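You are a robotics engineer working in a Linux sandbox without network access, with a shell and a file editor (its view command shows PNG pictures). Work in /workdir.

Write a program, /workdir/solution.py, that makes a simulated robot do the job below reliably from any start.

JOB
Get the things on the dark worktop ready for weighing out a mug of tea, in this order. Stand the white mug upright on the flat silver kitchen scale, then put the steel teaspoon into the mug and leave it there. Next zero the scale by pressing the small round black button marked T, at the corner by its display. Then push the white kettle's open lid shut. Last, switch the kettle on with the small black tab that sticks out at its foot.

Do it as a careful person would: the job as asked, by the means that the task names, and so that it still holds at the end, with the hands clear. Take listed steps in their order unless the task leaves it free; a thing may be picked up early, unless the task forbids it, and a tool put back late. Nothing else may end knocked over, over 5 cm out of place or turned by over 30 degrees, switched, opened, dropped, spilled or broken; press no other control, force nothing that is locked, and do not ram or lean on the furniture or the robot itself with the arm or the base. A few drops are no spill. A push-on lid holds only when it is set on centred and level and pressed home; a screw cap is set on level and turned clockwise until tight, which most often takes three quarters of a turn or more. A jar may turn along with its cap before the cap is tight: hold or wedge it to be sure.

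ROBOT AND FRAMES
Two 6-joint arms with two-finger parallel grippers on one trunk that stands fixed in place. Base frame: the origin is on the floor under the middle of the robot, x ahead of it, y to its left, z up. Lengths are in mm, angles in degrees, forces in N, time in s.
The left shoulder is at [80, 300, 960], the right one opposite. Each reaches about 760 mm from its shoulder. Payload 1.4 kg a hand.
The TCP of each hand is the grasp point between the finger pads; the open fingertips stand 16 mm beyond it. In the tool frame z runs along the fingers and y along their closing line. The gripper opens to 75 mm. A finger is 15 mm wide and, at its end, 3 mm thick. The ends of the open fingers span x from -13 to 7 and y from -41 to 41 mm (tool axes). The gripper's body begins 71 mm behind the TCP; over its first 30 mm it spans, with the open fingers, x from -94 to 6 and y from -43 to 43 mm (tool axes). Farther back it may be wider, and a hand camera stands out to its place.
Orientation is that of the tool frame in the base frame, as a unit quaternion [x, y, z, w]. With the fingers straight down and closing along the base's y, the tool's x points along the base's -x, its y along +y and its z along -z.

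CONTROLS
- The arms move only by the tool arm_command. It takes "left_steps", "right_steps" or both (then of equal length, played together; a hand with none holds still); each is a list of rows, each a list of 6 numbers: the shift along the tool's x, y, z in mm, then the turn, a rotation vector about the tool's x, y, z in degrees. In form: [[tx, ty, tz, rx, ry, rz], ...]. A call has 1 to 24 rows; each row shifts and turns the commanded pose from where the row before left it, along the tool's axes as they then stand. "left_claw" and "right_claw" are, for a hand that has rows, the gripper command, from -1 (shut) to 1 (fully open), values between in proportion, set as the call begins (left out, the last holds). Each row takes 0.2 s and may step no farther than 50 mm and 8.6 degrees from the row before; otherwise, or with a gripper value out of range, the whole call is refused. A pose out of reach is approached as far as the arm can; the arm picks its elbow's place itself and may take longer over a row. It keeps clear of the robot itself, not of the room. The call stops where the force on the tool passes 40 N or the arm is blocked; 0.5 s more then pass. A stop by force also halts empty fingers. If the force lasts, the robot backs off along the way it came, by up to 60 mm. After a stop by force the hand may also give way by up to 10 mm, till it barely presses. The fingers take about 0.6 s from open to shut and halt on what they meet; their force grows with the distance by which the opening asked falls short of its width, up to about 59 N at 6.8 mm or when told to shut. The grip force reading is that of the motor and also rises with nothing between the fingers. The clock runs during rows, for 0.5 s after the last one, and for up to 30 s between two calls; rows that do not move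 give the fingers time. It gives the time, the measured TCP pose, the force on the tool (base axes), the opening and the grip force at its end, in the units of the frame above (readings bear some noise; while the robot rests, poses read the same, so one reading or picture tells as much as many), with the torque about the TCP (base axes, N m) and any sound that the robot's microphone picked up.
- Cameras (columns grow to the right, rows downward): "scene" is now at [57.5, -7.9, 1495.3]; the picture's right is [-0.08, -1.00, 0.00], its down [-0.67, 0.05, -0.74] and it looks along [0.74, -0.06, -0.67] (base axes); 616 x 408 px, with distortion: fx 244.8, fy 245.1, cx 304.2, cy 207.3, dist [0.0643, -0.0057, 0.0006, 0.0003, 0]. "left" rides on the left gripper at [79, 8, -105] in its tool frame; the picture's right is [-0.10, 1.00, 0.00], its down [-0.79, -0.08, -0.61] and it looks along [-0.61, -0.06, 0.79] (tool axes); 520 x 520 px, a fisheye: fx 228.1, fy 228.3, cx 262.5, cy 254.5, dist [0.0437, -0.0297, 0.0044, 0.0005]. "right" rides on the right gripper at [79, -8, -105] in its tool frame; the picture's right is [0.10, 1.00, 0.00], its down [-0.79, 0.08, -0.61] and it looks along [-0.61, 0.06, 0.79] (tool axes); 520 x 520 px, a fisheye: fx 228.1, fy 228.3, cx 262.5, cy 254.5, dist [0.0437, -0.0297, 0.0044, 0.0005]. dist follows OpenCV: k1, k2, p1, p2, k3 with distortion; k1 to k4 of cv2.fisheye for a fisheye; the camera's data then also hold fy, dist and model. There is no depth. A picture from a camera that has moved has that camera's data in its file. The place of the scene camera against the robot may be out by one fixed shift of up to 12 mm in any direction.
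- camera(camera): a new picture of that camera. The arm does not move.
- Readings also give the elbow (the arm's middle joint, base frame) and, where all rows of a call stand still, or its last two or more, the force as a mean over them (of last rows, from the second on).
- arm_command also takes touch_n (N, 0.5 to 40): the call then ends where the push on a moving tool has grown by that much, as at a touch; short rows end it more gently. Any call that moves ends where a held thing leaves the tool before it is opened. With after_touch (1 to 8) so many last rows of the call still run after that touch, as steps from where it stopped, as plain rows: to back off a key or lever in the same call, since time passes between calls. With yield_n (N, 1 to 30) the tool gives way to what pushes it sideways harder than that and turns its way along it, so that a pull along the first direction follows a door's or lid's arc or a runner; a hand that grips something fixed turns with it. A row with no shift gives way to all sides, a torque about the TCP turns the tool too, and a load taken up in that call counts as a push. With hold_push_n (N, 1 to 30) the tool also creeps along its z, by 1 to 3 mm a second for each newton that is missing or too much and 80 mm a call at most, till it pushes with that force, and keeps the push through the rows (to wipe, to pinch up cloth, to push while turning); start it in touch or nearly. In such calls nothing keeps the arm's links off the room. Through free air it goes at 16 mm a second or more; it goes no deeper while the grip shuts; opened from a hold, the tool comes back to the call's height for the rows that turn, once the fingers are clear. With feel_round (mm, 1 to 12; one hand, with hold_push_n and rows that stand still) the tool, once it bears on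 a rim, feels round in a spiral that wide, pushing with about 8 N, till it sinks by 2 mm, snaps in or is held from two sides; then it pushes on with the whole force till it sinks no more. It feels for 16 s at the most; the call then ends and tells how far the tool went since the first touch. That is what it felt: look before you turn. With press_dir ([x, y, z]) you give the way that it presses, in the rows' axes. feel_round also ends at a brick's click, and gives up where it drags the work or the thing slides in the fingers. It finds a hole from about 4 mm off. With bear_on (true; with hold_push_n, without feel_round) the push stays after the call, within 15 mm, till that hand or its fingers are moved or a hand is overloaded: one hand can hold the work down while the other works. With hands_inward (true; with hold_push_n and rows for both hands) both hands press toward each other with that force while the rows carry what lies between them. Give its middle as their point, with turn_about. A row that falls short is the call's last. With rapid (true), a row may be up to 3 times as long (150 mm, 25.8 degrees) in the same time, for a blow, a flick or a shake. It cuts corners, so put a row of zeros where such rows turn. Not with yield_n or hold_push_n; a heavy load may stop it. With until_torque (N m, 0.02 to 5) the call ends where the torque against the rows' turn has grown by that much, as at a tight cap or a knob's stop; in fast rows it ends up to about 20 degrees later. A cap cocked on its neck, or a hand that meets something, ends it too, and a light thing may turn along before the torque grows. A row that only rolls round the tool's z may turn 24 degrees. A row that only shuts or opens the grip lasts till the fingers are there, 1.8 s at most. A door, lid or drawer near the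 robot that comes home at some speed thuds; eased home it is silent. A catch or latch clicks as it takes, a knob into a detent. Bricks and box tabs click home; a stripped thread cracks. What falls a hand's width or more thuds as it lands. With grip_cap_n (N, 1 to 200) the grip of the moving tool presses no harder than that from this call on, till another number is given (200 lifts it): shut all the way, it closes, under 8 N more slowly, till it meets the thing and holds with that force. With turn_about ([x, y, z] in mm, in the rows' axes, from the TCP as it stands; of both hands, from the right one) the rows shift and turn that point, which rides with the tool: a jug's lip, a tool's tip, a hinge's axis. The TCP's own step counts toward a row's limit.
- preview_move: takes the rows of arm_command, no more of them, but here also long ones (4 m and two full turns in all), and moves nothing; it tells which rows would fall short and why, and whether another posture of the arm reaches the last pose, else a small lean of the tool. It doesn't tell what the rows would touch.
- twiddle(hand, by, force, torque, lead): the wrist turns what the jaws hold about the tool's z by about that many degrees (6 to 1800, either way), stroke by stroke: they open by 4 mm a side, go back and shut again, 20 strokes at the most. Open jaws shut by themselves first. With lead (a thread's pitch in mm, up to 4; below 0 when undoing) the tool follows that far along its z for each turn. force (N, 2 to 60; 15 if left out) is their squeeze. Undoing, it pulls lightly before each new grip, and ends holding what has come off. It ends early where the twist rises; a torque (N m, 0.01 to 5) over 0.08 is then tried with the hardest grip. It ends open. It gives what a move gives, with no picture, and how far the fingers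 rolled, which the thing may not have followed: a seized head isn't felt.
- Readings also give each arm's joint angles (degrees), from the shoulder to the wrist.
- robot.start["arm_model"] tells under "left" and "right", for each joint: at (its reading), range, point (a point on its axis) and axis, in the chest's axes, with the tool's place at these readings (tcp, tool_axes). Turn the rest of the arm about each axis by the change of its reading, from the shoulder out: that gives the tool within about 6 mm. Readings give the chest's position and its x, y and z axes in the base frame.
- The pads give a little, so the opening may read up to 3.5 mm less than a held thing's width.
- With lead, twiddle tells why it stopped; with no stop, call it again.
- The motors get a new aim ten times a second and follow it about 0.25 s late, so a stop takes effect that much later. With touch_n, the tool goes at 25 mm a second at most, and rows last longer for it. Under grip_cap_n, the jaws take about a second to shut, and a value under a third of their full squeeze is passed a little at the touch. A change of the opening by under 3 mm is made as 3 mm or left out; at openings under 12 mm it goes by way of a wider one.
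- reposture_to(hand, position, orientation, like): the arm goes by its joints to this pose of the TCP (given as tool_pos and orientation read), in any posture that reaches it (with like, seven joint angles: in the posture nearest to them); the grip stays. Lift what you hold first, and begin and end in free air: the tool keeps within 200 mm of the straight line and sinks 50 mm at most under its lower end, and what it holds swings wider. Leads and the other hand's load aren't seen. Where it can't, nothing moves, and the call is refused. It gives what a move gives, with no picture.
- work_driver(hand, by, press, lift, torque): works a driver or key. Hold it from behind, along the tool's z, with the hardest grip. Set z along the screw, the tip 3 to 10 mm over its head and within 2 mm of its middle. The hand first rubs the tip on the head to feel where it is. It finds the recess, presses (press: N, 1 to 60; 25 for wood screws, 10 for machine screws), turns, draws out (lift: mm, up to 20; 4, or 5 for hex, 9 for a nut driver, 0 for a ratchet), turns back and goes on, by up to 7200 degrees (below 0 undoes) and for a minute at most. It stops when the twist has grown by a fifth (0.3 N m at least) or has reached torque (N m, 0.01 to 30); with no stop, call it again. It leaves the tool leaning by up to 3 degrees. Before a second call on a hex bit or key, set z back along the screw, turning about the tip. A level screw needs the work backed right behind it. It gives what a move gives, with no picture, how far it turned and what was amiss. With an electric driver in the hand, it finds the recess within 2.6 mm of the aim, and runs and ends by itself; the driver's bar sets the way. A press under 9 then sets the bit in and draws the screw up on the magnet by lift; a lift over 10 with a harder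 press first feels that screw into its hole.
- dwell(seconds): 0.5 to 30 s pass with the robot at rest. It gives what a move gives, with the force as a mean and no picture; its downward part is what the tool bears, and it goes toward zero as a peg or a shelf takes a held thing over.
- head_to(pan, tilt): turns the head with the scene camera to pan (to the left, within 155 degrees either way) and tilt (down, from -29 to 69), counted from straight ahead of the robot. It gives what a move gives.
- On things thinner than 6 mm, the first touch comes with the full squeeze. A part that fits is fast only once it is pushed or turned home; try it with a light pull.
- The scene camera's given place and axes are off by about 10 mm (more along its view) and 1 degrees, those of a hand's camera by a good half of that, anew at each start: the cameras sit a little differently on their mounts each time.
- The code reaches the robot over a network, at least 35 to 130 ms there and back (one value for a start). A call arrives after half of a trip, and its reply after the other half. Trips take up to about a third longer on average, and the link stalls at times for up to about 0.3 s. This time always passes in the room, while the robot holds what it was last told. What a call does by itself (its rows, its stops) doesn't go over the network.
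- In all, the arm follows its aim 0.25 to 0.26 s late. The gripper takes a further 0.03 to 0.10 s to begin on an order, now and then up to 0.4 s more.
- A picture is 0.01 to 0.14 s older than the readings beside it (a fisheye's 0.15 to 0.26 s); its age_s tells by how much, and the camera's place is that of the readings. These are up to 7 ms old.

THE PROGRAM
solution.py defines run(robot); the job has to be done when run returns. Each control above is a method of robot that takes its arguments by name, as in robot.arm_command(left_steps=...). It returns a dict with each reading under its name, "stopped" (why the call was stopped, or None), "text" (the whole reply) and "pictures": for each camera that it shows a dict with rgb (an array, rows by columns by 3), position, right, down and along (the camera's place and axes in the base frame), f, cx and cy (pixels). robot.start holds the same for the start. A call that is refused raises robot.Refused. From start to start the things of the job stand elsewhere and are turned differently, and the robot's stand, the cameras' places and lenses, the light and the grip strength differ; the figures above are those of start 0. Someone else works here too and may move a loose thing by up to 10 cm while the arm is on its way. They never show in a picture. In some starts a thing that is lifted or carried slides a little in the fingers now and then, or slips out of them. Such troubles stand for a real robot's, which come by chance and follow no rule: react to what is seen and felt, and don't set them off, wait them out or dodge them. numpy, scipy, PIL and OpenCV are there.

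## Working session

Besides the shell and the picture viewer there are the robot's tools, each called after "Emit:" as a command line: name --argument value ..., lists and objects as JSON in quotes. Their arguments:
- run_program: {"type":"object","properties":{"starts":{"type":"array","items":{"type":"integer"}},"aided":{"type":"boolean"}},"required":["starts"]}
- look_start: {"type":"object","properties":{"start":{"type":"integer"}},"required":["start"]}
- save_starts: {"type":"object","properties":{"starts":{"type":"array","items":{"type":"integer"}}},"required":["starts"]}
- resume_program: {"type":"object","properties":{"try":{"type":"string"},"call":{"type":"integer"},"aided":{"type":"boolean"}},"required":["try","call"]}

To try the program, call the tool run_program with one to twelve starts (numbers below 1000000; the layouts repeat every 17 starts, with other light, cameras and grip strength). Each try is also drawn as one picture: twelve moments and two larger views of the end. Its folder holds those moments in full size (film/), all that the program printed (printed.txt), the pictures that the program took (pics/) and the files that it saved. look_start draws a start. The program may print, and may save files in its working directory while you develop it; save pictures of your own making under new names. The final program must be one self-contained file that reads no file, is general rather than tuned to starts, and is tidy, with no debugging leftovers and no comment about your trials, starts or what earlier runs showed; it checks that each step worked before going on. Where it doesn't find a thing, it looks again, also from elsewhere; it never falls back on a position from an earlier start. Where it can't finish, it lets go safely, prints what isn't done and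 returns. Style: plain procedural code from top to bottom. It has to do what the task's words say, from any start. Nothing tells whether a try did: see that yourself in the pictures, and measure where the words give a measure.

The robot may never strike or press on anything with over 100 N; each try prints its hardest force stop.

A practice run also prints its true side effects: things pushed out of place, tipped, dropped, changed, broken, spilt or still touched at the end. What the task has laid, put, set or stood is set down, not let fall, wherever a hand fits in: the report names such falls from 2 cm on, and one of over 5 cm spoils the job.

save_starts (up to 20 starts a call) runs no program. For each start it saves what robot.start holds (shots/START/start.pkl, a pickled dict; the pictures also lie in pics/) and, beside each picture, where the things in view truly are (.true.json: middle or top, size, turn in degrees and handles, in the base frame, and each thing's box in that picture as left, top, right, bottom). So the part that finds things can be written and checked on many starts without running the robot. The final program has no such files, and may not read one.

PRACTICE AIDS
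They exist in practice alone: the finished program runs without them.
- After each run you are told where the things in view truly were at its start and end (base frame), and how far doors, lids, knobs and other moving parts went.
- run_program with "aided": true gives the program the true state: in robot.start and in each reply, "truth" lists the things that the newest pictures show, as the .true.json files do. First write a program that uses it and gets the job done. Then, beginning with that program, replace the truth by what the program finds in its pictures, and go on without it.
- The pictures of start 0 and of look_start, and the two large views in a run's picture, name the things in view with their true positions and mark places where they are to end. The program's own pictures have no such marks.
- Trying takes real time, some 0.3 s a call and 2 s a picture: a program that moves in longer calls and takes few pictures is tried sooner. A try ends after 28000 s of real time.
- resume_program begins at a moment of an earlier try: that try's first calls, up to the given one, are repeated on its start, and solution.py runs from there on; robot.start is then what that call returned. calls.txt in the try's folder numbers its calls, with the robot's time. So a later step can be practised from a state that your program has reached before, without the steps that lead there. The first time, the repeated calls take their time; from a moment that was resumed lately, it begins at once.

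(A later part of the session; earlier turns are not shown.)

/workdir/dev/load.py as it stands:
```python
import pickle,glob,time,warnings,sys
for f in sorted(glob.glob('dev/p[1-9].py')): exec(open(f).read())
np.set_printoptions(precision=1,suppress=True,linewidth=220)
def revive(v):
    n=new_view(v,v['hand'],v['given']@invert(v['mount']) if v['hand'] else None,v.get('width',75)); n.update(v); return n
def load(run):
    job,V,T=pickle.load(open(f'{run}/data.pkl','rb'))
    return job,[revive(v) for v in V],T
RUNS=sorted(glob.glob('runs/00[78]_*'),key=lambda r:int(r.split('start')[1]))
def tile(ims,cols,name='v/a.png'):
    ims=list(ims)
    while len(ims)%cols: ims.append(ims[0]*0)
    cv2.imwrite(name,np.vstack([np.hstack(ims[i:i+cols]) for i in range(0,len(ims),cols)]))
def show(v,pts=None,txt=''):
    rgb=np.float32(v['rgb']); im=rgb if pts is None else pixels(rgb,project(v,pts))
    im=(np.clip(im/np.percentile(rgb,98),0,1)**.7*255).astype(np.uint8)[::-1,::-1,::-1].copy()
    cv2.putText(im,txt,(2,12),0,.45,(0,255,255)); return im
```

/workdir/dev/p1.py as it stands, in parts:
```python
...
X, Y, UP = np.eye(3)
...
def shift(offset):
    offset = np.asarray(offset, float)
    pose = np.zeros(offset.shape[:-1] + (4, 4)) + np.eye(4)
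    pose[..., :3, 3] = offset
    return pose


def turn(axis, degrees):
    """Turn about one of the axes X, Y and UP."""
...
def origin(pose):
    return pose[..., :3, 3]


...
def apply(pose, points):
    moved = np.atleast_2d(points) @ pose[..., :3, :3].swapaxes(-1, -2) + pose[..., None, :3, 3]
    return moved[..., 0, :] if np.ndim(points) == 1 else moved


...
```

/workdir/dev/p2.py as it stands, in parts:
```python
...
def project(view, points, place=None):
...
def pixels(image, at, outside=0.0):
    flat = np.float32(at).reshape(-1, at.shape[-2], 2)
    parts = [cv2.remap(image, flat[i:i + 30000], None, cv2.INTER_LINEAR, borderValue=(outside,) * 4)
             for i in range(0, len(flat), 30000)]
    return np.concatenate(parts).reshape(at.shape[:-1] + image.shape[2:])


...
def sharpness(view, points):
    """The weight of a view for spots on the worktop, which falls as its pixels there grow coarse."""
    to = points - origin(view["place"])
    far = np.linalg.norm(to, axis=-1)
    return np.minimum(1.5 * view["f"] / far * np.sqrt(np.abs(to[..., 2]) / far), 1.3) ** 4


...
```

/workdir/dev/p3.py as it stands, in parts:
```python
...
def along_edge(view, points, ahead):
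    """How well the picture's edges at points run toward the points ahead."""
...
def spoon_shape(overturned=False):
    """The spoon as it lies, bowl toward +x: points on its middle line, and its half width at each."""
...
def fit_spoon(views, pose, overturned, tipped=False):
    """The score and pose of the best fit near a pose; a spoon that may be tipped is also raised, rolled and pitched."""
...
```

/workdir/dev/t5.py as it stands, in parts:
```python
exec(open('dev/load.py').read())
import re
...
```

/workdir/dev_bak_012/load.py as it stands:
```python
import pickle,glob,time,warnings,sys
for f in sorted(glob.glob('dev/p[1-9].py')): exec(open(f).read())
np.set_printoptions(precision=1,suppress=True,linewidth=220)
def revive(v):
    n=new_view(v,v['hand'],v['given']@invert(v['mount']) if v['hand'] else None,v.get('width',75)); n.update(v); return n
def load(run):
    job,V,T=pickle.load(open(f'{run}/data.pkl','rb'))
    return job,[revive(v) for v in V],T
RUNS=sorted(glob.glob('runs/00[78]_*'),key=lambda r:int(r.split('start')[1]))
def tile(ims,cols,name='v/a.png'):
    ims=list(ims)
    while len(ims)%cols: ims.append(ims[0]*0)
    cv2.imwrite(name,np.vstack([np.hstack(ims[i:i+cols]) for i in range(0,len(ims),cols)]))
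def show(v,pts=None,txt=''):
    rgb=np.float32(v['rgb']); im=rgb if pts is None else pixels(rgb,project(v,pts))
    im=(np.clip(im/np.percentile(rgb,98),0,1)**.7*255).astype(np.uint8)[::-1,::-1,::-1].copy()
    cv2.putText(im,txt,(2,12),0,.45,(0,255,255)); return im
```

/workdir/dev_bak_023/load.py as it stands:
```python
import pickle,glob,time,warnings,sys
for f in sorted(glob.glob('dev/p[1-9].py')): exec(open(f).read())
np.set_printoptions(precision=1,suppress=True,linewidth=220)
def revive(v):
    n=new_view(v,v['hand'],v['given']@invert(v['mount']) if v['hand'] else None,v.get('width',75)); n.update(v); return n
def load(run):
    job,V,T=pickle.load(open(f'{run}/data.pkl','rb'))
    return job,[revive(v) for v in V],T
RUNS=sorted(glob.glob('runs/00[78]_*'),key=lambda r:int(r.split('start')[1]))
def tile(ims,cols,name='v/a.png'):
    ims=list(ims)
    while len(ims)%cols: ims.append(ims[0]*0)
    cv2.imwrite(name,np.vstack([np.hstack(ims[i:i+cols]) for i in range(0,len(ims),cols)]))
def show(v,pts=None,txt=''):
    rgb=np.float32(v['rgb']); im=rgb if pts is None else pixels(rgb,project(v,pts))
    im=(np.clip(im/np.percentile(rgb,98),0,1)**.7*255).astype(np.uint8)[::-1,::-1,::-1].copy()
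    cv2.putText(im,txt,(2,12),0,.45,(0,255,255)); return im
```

View /workdir/v/a.png

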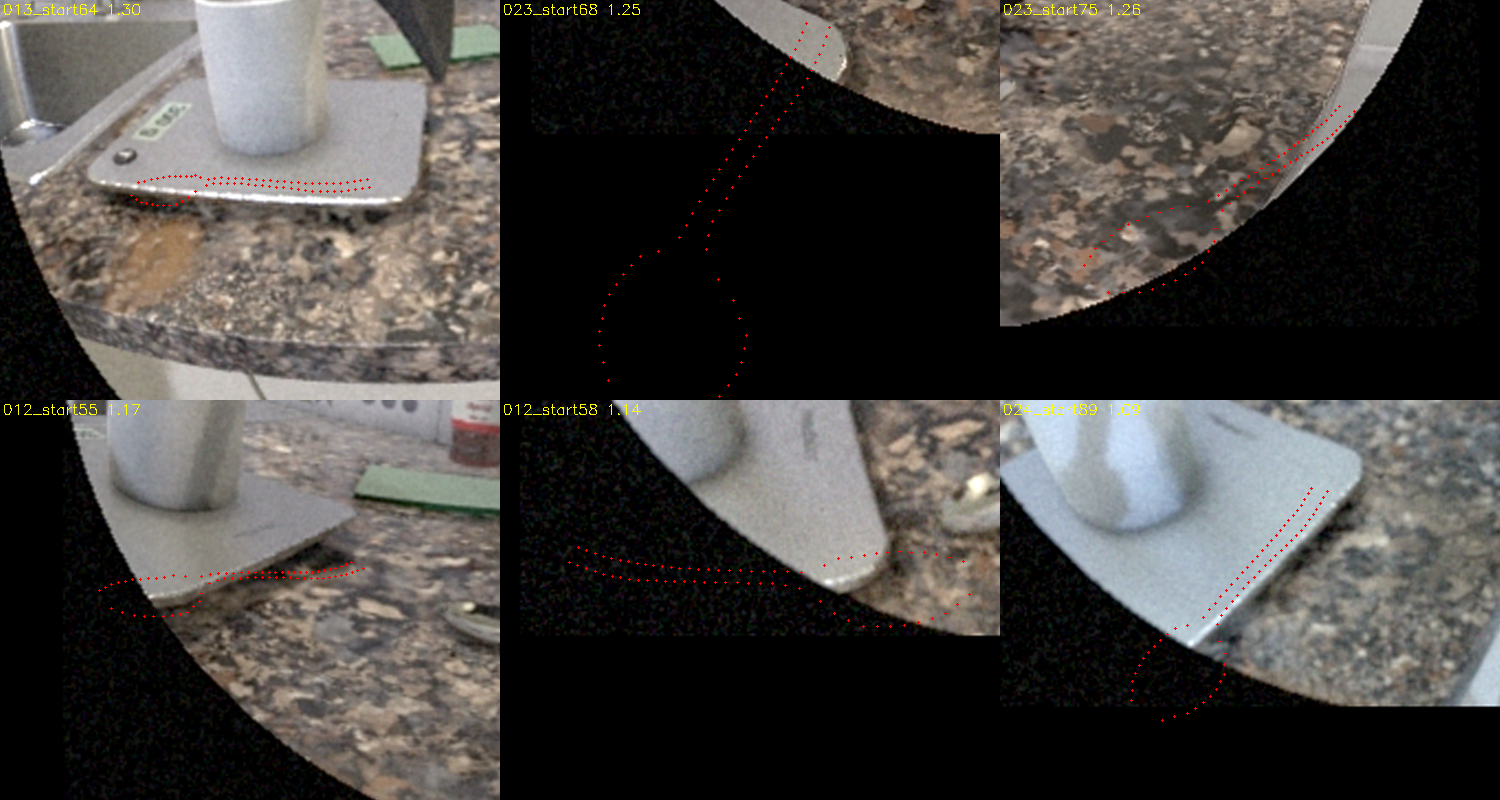

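Emit:
run_program --starts '[76,80,79]'

```text
start 76: the program ran to its end; ended at 784 s after 331 calls; force stops 0; side effects: none; picture: runs/026_start76/film.png
truly, at the start (base frame, mm): mug middle [496.0, -447.0, 957.0], turned 62.0 degrees; kitchen scale pan top [587.0, 42.0, 928.0], turned 180.0 degrees; teaspoon middle [490.0, -211.0, 917.0], turned -48.0 degrees; tea mug top [488.0, -463.0, 917.0], turned 62.0 degrees; kitchen scale tare button middle [532.0, 146.0, 929.0], slid to -0.0 (shut 0.0, open 2.0); kettle lid middle [713.0, -305.0, 1182.0], turned to 82.0 degrees (shut 0.0, open 82.0); kettle switch middle [615.0, -307.0, 948.0], turned to 0.0 degrees (shut 0.0, open 14.0); kitchen scale middle [587.0, 60.0, 919.0], turned 180.0 degrees
truly, at the end (base frame, mm): mug middle [603.0, 36.0, 975.0], turned 35.0 degrees; kitchen scale pan top [587.0, 42.0, 928.0], turned -180.0 degrees; teaspoon middle [615.0, -157.0, 923.0], turned 112.0 degrees; tea mug top [589.0, 25.0, 935.0], turned 35.0 degrees; kitchen scale tare button middle [532.0, 146.0, 929.0], slid to -0.0 (shut 0.0, open 2.0); kettle lid middle [713.0, -305.0, 1182.0], turned to 82.0 degrees (shut 0.0, open 82.0); kettle switch middle [615.0, -307.0, 948.0], turned to 0.0 degrees (shut 0.0, open 14.0); dial middle [700.0, -480.0, 958.0], turned to 0.0 degrees (shut 0.0, open 355.0); kitchen timer middle [700.0, -480.0, 927.0], turned -90.0 degrees
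truly, parts that move: kitchen scale tare button slides from 0 (shut) to 2 (open) mm: -0 at the start, -0 to -0 on the way, -0 at the end; kettle lid turns from 0 (shut) to 82 (open) degrees: 82 at the start, 82 to 82 on the way, 82 at the end; kettle switch turns from 0 (shut) to 14 (open) degrees: 0 at the start, 0 to 0 on the way, 0 at the end; dial turns from 0 (shut) to 355 (open) degrees: 0 at the start, 0 to 0 on the way, 0 at the end; top sink counter drawer slides from 0 (shut) to 475 (open) mm: 0 at the start, 0 to 0 on the way, 0 at the end; second sink counter drawer slides from 0 (shut) to 475 (open) mm: 0 at the start, 0 to 0 on the way, 0 at the end; tap spout turns from 0 (shut) to 60 (open) degrees: 0 at the start, 0 to 0 on the way, 0 at the end
Stopped: the spoon was not found. Not done: put the spoon into the mug, zero the scale, shut the kettle's lid, switch the kettle on.

start 80: the program ran to its end; ended at 2286 s after 868 calls; force stops 0; side effects: none; picture: runs/026_start80/film.png
truly, at the start (base frame, mm): mug middle [553.0, -219.0, 957.0], turned 89.0 degrees; kitchen scale pan top [637.0, 192.0, 928.0], turned 180.0 degrees; teaspoon middle [507.0, 35.0, 917.0], turned -79.0 degrees; kitchen scale tare button middle [582.0, 296.0, 929.0], slid to -0.0 (shut 0.0, open 2.0); kettle lid middle [763.0, -155.0, 1182.0], turned to 82.0 degrees (shut 0.0, open 82.0); kettle switch middle [665.0, -157.0, 948.0], turned to 0.0 degrees (shut 0.0, open 14.0); kitchen scale middle [637.0, 210.0, 919.0], turned 180.0 degrees; kitchen timer middle [750.0, -330.0, 927.0], turned -90.0 degrees; dial middle [750.0, -330.0, 958.0], turned to 0.0 degrees (shut 0.0, open 355.0); top sink counter drawer middle [719.0, -89.0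, 787.0], slid to 0.0 (shut 0.0, open 475.0); kettle base middle [762.0, -102.0, 921.0], turned -90.0 degrees; kettle middle [762.0, -133.0, 1024.0], turned -90.0 degrees
truly, at the end (base frame, mm): mug middle [659.0, 201.0, 975.0], turned 47.0 degrees; kitchen scale pan top [644.0, 194.0, 928.0], turned -177.0 degrees; teaspoon middle [672.0, 147.0, 935.0], turned -153.0 degrees; tea mug top [647.0, 188.0, 935.0], turned 47.0 degrees; kitchen scale tare button middle [584.0, 295.0, 929.0], slid to -0.0 (shut 0.0, open 2.0); kettle lid middle [763.0, -155.0, 1182.0], turned to 82.0 degrees (shut 0.0, open 82.0); kettle switch middle [665.0, -157.0, 948.0], turned to 0.0 degrees (shut 0.0, open 14.0)
truly, parts that move: kitchen scale tare button slides from 0 (shut) to 2 (open) mm: -0 at the start, -0 to -0 on the way, -0 at the end; kettle lid turns from 0 (shut) to 82 (open) degrees: 82 at the start, 82 to 82 on the way, 82 at the end; kettle switch turns from 0 (shut) to 14 (open) degrees: 0 at the start, 0 to 0 on the way, 0 at the end; dial turns from 0 (shut) to 355 (open) degrees: 0 at the start, 0 to 0 on the way, 0 at the end; top sink counter drawer slides from 0 (shut) to 475 (open) mm: 0 at the start, 0 to 0 on the way, 0 at the end; second sink counter drawer slides from 0 (shut) to 475 (open) mm: 0 at the start, 0 to 0 on the way, 0 at the end
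Stopped: the spoon was not found. Not done: put the spoon into the mug, zero the scale, shut the kettle's lid, switch the kettle on.

start 79: the program ran to its end; ended at 1109 s after 433 calls; force stops 0; side effects: none; picture: runs/026_start79/film.png
truly, at the start (base frame, mm): mug middle [506.0, -484.0, 957.0], turned -6.0 degrees; kitchen scale pan top [587.0, 42.0, 928.0], turned 180.0 degrees; teaspoon middle [499.0, -253.0, 917.0], turned -72.0 degrees; kitchen scale tare button middle [532.0, 146.0, 929.0], slid to -0.0 (shut 0.0, open 2.0); kettle lid middle [713.0, -305.0, 1182.0], turned to 82.0 degrees (shut 0.0, open 82.0); kettle switch middle [615.0, -307.0, 948.0], turned to 0.0 degrees (shut 0.0, open 14.0); kitchen scale middle [587.0, 60.0, 919.0], turned 180.0 degrees
truly, at the end (base frame, mm): mug middle [596.0, 50.0, 975.0], turned 50.0 degrees; kitchen scale pan top [589.0, 42.0, 928.0], turned 180.0 degrees; teaspoon middle [626.0, -2.0, 935.0], turned -144.0 degrees; tea mug top [584.0, 36.0, 935.0], turned 50.0 degrees; kitchen scale tare button middle [535.0, 146.0, 929.0], slid to -0.0 (shut 0.0, open 2.0); kettle lid middle [713.0, -305.0, 1182.0], turned to 82.0 degrees (shut 0.0, open 82.0); kettle switch middle [615.0, -307.0, 948.0], turned to 0.0 degrees (shut 0.0, open 14.0); dial middle [700.0, -480.0, 958.0], turned to 0.0 degrees (shut 0.0, open 355.0); kitchen timer middle [700.0, -480.0, 927.0], turned -90.0 degrees
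truly, parts that move: kitchen scale tare button slides from 0 (shut) to 2 (open) mm: -0 at the start, -0 to -0 on the way, -0 at the end; kettle lid turns from 0 (shut) to 82 (open) degrees: 82 at the start, 82 to 82 on the way, 82 at the end; kettle switch turns from 0 (shut) to 14 (open) degrees: 0 at the start, 0 to 0 on the way, 0 at the end; dial turns from 0 (shut) to 355 (open) degrees: 0 at the start, 0 to 0 on the way, 0 at the end; top sink counter drawer slides from 0 (shut) to 475 (open) mm: 0 at the start, 0 to 0 on the way, 0 at the end; second sink counter drawer slides from 0 (shut) to 475 (open) mm: 0 at the start, 0 to 0 on the way, 0 at the end; tap spout turns from 0 (shut) to 60 (open) degrees: 0 at the start, 0 to 0 on the way, 0 at the end
Stopped: the spoon was not found. Not done: put the spoon into the mug, zero the scale, shut the kettle's lid, switch the kettle on.
```

```bash
cd /workdir && for s in 76 80 79; do echo == $s; sed -n '/^put_spoon/,/^zero/p' runs/026_start$s/log.txt | grep -E '^  (=|search|rake)|DROP|LOOK.*' | awk '/LOOK/{ if (n<1) printf "[%s]", $3; n++; next} {n=0; print}' | grep -v '= None (\|True (' | cut -c1-110 | head -24; done
```

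```text
== 76
  search spoon near 493 -211 909
[13]  = [493 -211 909 yaw -48] (7.9s)
  = right final=final cost 1.8 goal [598 31 1016 yaw -150] J[25 28 85 64 -11 -107] -> J[32 29 83 -6 -2 1] (1.4
[16]  = [493 -211 909 yaw -48] (0.0s)
  DROP at 584 -58 193
[17]  search mug near 589 26 927
  = [589 26 927 yaw 36] (0.2s)
  = False (0.6s)
[20]  search mug near 589 26 927
  = [589 26 927 yaw 33] (0.1s)
  = False (0.5s)
  search spoon near 587 -59 909
[23]  = [647 -50 927 yaw -148] (8.6s)
  = right final=rake cost 13.8 goal [610 9 927 yaw -148] J[21 35 81 11 0 -0] -> J[29 33 84 10 -7 5] (1.4s)
  search spoon near 647 -50 927
[27]  = [645 -50 927 yaw -150] (11.2s)
  = right final=hop cost 11.4 goal [515 -300 909 yaw 100] J[19 51 52 28 10 23] -> J[12 21 100 37 -46 93] (1.6s
  search spoon near 519 -301 909
[32]  = [515 -297 909 yaw 114] (5.4s)
  = right final=final cost 2.1 goal [598 24 1016 yaw 180] J[-6 33 74 56 -5 61] -> J[44 40 91 -52 -46 -9] (1.0s
[35]  = [515 -297 909 yaw 114] (0.0s)
  DROP at 596 -58 197
[36]  search mug near 589 26 927
  = [589 27 927 yaw 33] (0.2s)
== 80
  search spoon near 515 30 911
[27]  = [514 29 911 yaw -79] (11.6s)
  = left final=final cost 2.5 goal [658 177 1019 yaw 150] J[-20 40 67 59 -9 -101] -> J[-6 26 87 -6 -20 6] (1.4
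[30]  = [514 29 911 yaw -79] (0.0s)
  DROP at 617 120 179
[31]  search mug near 649 181 929
  = [649 181 929 yaw 42] (0.2s)
  = False (0.6s)
[34]  search mug near 649 181 929
  = [648 181 929 yaw 45] (0.2s)
  = False (0.6s)
  search spoon near 617 119 929
[37]  = [560 167 929 yaw 99] (8.2s)
  = left final=final cost 4.9 goal [657 177 1019 yaw 180] J[-22 37 66 50 2 62] -> J[-14 27 110 -56 8 1] (1.1s)
  search spoon near 560 167 929
[41]  = [558 198 929 yaw -100] (37.2s)
  = left final=final cost 2.7 goal [658 182 1019 yaw -180] J[-0 39 64 63 -10 -100] -> J[-16 26 87 -6 19 -5] (1
  search spoon near 558 198 929
[52]  = [560 192 929 yaw 101] (36.3s)
  = left final=final cost 5.0 goal [657 177 1019 yaw 180] J[-20 36 69 49 1 62] -> J[-14 27 110 -56 8 1] (1.0s)
  = False (0.0s)
  search spoon near 558 192 911
[63]  = [562 190 929 yaw 101] (31.5s)
  = left final=final cost 5.1 goal [657 177 1019 yaw 180] J[-20 36 68 49 1 63] -> J[-14 27 110 -56 8 1] (0.9s)
== 79
  search spoon near 508 -248 904
[13]  = [507 -248 904 yaw -71] (7.6s)
  = right final=final cost 1.5 goal [591 52 1011 yaw -150] J[20 28 87 53 -12 -89] -> J[33 30 82 -6 -0 0] (0.9s
[16]  = [507 -248 904 yaw -71] (0.0s)
  = False (0.0s)
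  search spoon near 509 -247 904
[17]  = [546 -341 904 yaw -69] (6.1s)
  = right final=final cost 1.8 goal [591 52 1011 yaw -150] J[6 30 84 51 -9 -104] -> J[33 30 82 -6 -0 0] (1.0s)
[20]  = [546 -341 904 yaw -69] (0.0s)
  DROP at 580 -30 170
[21]  search mug near 584 45 922
  = [585 45 922 yaw 42] (0.2s)
  = False (0.8s)
[24]  search mug near 585 45 922
  = [585 44 922 yaw 51] (0.2s)
  = False (0.7s)
  search spoon near 582 -34 922
[27]  = [506 52 922 yaw -96] (59.1s)
  = left final=final cost 2.1 goal [591 37 1011 yaw 120] J[-18 36 71 59 -9 -102] -> J[-16 27 86 -2 -39 14] (1.
  search spoon near 506 52 922
[45]  = [505 53 922 yaw -98] (62.0s)
  = left final=final cost 2.1 goal [591 37 1011 yaw 120] J[-18 37 69 60 -10 -99] -> J[-16 27 86 -2 -39 14] (1.
  = False (0.0s)
[63]  search mug near 585 44 922
```

```bash
cd /workdir && cat > dev/t2.py <<'EOF'
exec(open('dev/load.py').read())
ims=[]
for r,ns,c in (('runs/026_start76',(23,24,25),(645,-50)),('runs/026_start76',(42,43,44),(620,-157)),('runs/026_start80',(37,38,39),(675,142)),('runs/026_start79',(27,28,29),(630,0))):
    job,V,T=pickle.load(open(r+'/data.pkl','rb'))
    for n in ns:
        v=V[n]; q=project(v,np.array([*c,job.top+20])); Z=2
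        M=np.float32([[Z,0,250-Z*q[0]],[0,Z,160-Z*q[1]]])
        rgb=np.float32(v['rgb']); im=(np.clip(rgb/np.percentile(rgb,98),0,1)**.7*255).astype(np.uint8)[...,::-1]
        im=cv2.warpAffine(im,M,(500,320),flags=cv2.INTER_CUBIC)[::-1,::-1].copy(); cv2.putText(im,'%s %d'%(r[-2:],n),(2,14),0,.5,(0,255,255)); ims.append(im)
tile(ims,3)
EOF
python3 dev/t2.py
```

```text
(no output)
```

View /workdir/v/a.png

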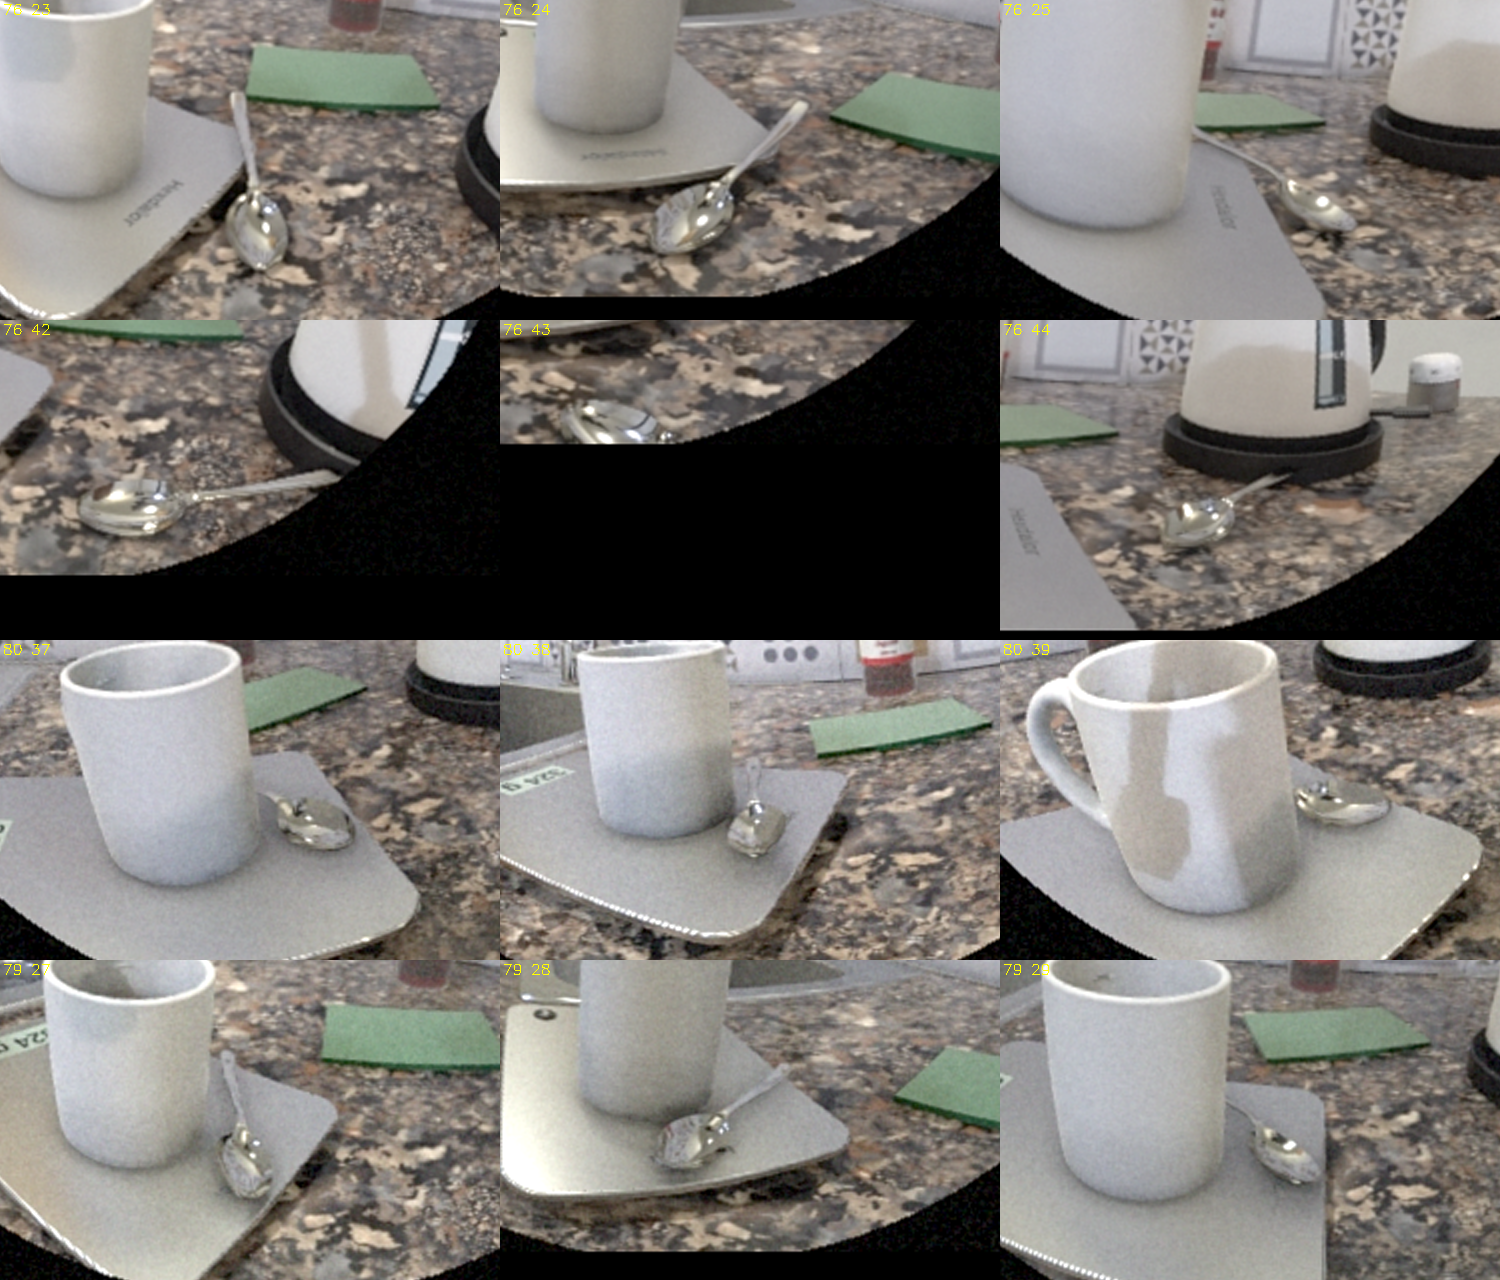

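```bash
cd /workdir && cat > dev/t2.py <<'EOF'
exec(open('dev/load.py').read())
def parts(views,poses,overturned):
    middle, half = spoon_shape(overturned)
    total, weight = 0, 0.05
    for view in views:
        edges = [along_edge(view, apply(poses, edge), apply(poses, edge + 0.3 * np.gradient(edge, axis=0))) for edge in (middle + half, middle - half)]
        at = project(view, apply(poses, np.vstack([middle, middle + half + 5 * Y, middle - half - 5 * Y])))
        on, one, other = np.split(pixels(view["log"], at, np.nan), 3, 1)
        blue, blue_one, blue_other = np.split(pixels(view["blue"], at, np.nan), 3, 1)
        cues = np.array([*edges, np.tanh((on - np.maximum(one, other)) / 0.5), np.tanh(np.abs(np.gradient(on, axis=1)) / 0.15), np.tanh((2 * blue - blue_one - blue_other) / 0.4)])
        w = sharpness(view, origin(poses))[:, None] * np.isfinite(cues)
        total, weight = total + w * np.nan_to_num(cues), weight + w
    return (total / weight).reshape(5, 3, 12).mean(2)
np.set_printoptions(precision=2)
ims=[]
for r,ns,c,yaw,rise in (('runs/026_start76',(23,24,25),(647,-50),-148,9),('runs/026_start76',(42,43,44),(619,-158),112,6),('runs/026_start80',(37,38,39),(678,140),-153,18),('runs/026_start79',(27,28,29),(631,1),-144,18)):
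    job,V,T=pickle.load(open(r+'/data.pkl','rb')); views=[revive(V[n]) for n in ns]
    best=(0,)
    for o in (0,1):
      for dx,dy in ((0,0),(5,0),(-5,0),(0,5),(0,-5)):
        p=shift([c[0]+dx,c[1]+dy,job.top+rise])@turn(UP,yaw)
        s,p=fit_spoon(views,p,o); s,p=fit_spoon(views,p,o,True); s,p=fit_spoon(views,p,o,True)
        if s>best[0]: best=(s,p,o)
    s,p,o=best; print(r,'%.2f'%s,o,origin(p)-job.top*UP,Rotation.from_matrix(p[:3,:3]).as_euler('ZYX',degrees=True),parts(views,p[None],o).round(2).tolist())
EOF
python3 dev/t2.py | sed 's/\(\.[0-9][0-9]\)[0-9]*/\1/g'
```

```text
runs/026_start76 1.73 0 [644.56 -48.35   9.35] [-148.76   10.7    -9.95] [[0.6, 0.52, 0.49], [0.51, 0.39, 0.5], [0.53, 0.36, 0.57], [0.2, 0.23, 0.66], [0.38, 0.36, 0.34]]
runs/026_start76 1.40 0 [ 620.44 -151.77    3.13] [118.25   1.02 -14.89] [[0.27, 0.55, 0.56], [0.32, 0.37, 0.31], [0.55, 0.61, 0.17], [0.54, 0.25, 0.59], [0.15, 0.42, 0.09]]
runs/026_start80 0.55 0 [670.94 134.16  17.37] [-156.34   -1.58    9.99] [[0.04, 0.03, 0.2], [0.02, 0.16, 0.32], [-0.09, -0.02, -0.01], [0.17, 0.21, 0.63], [0.06, -0.14, -0.11]]
runs/026_start79 0.88 0 [623.13   6.16  19.25] [-141.56    0.71  -15.  ] [[0.25, 0.16, 0.2], [0.22, 0.35, 0.26], [0.18, 0.14, 0.15], [0.16, 0.19, 0.7], [0.14, 0.01, -0.1]]
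```

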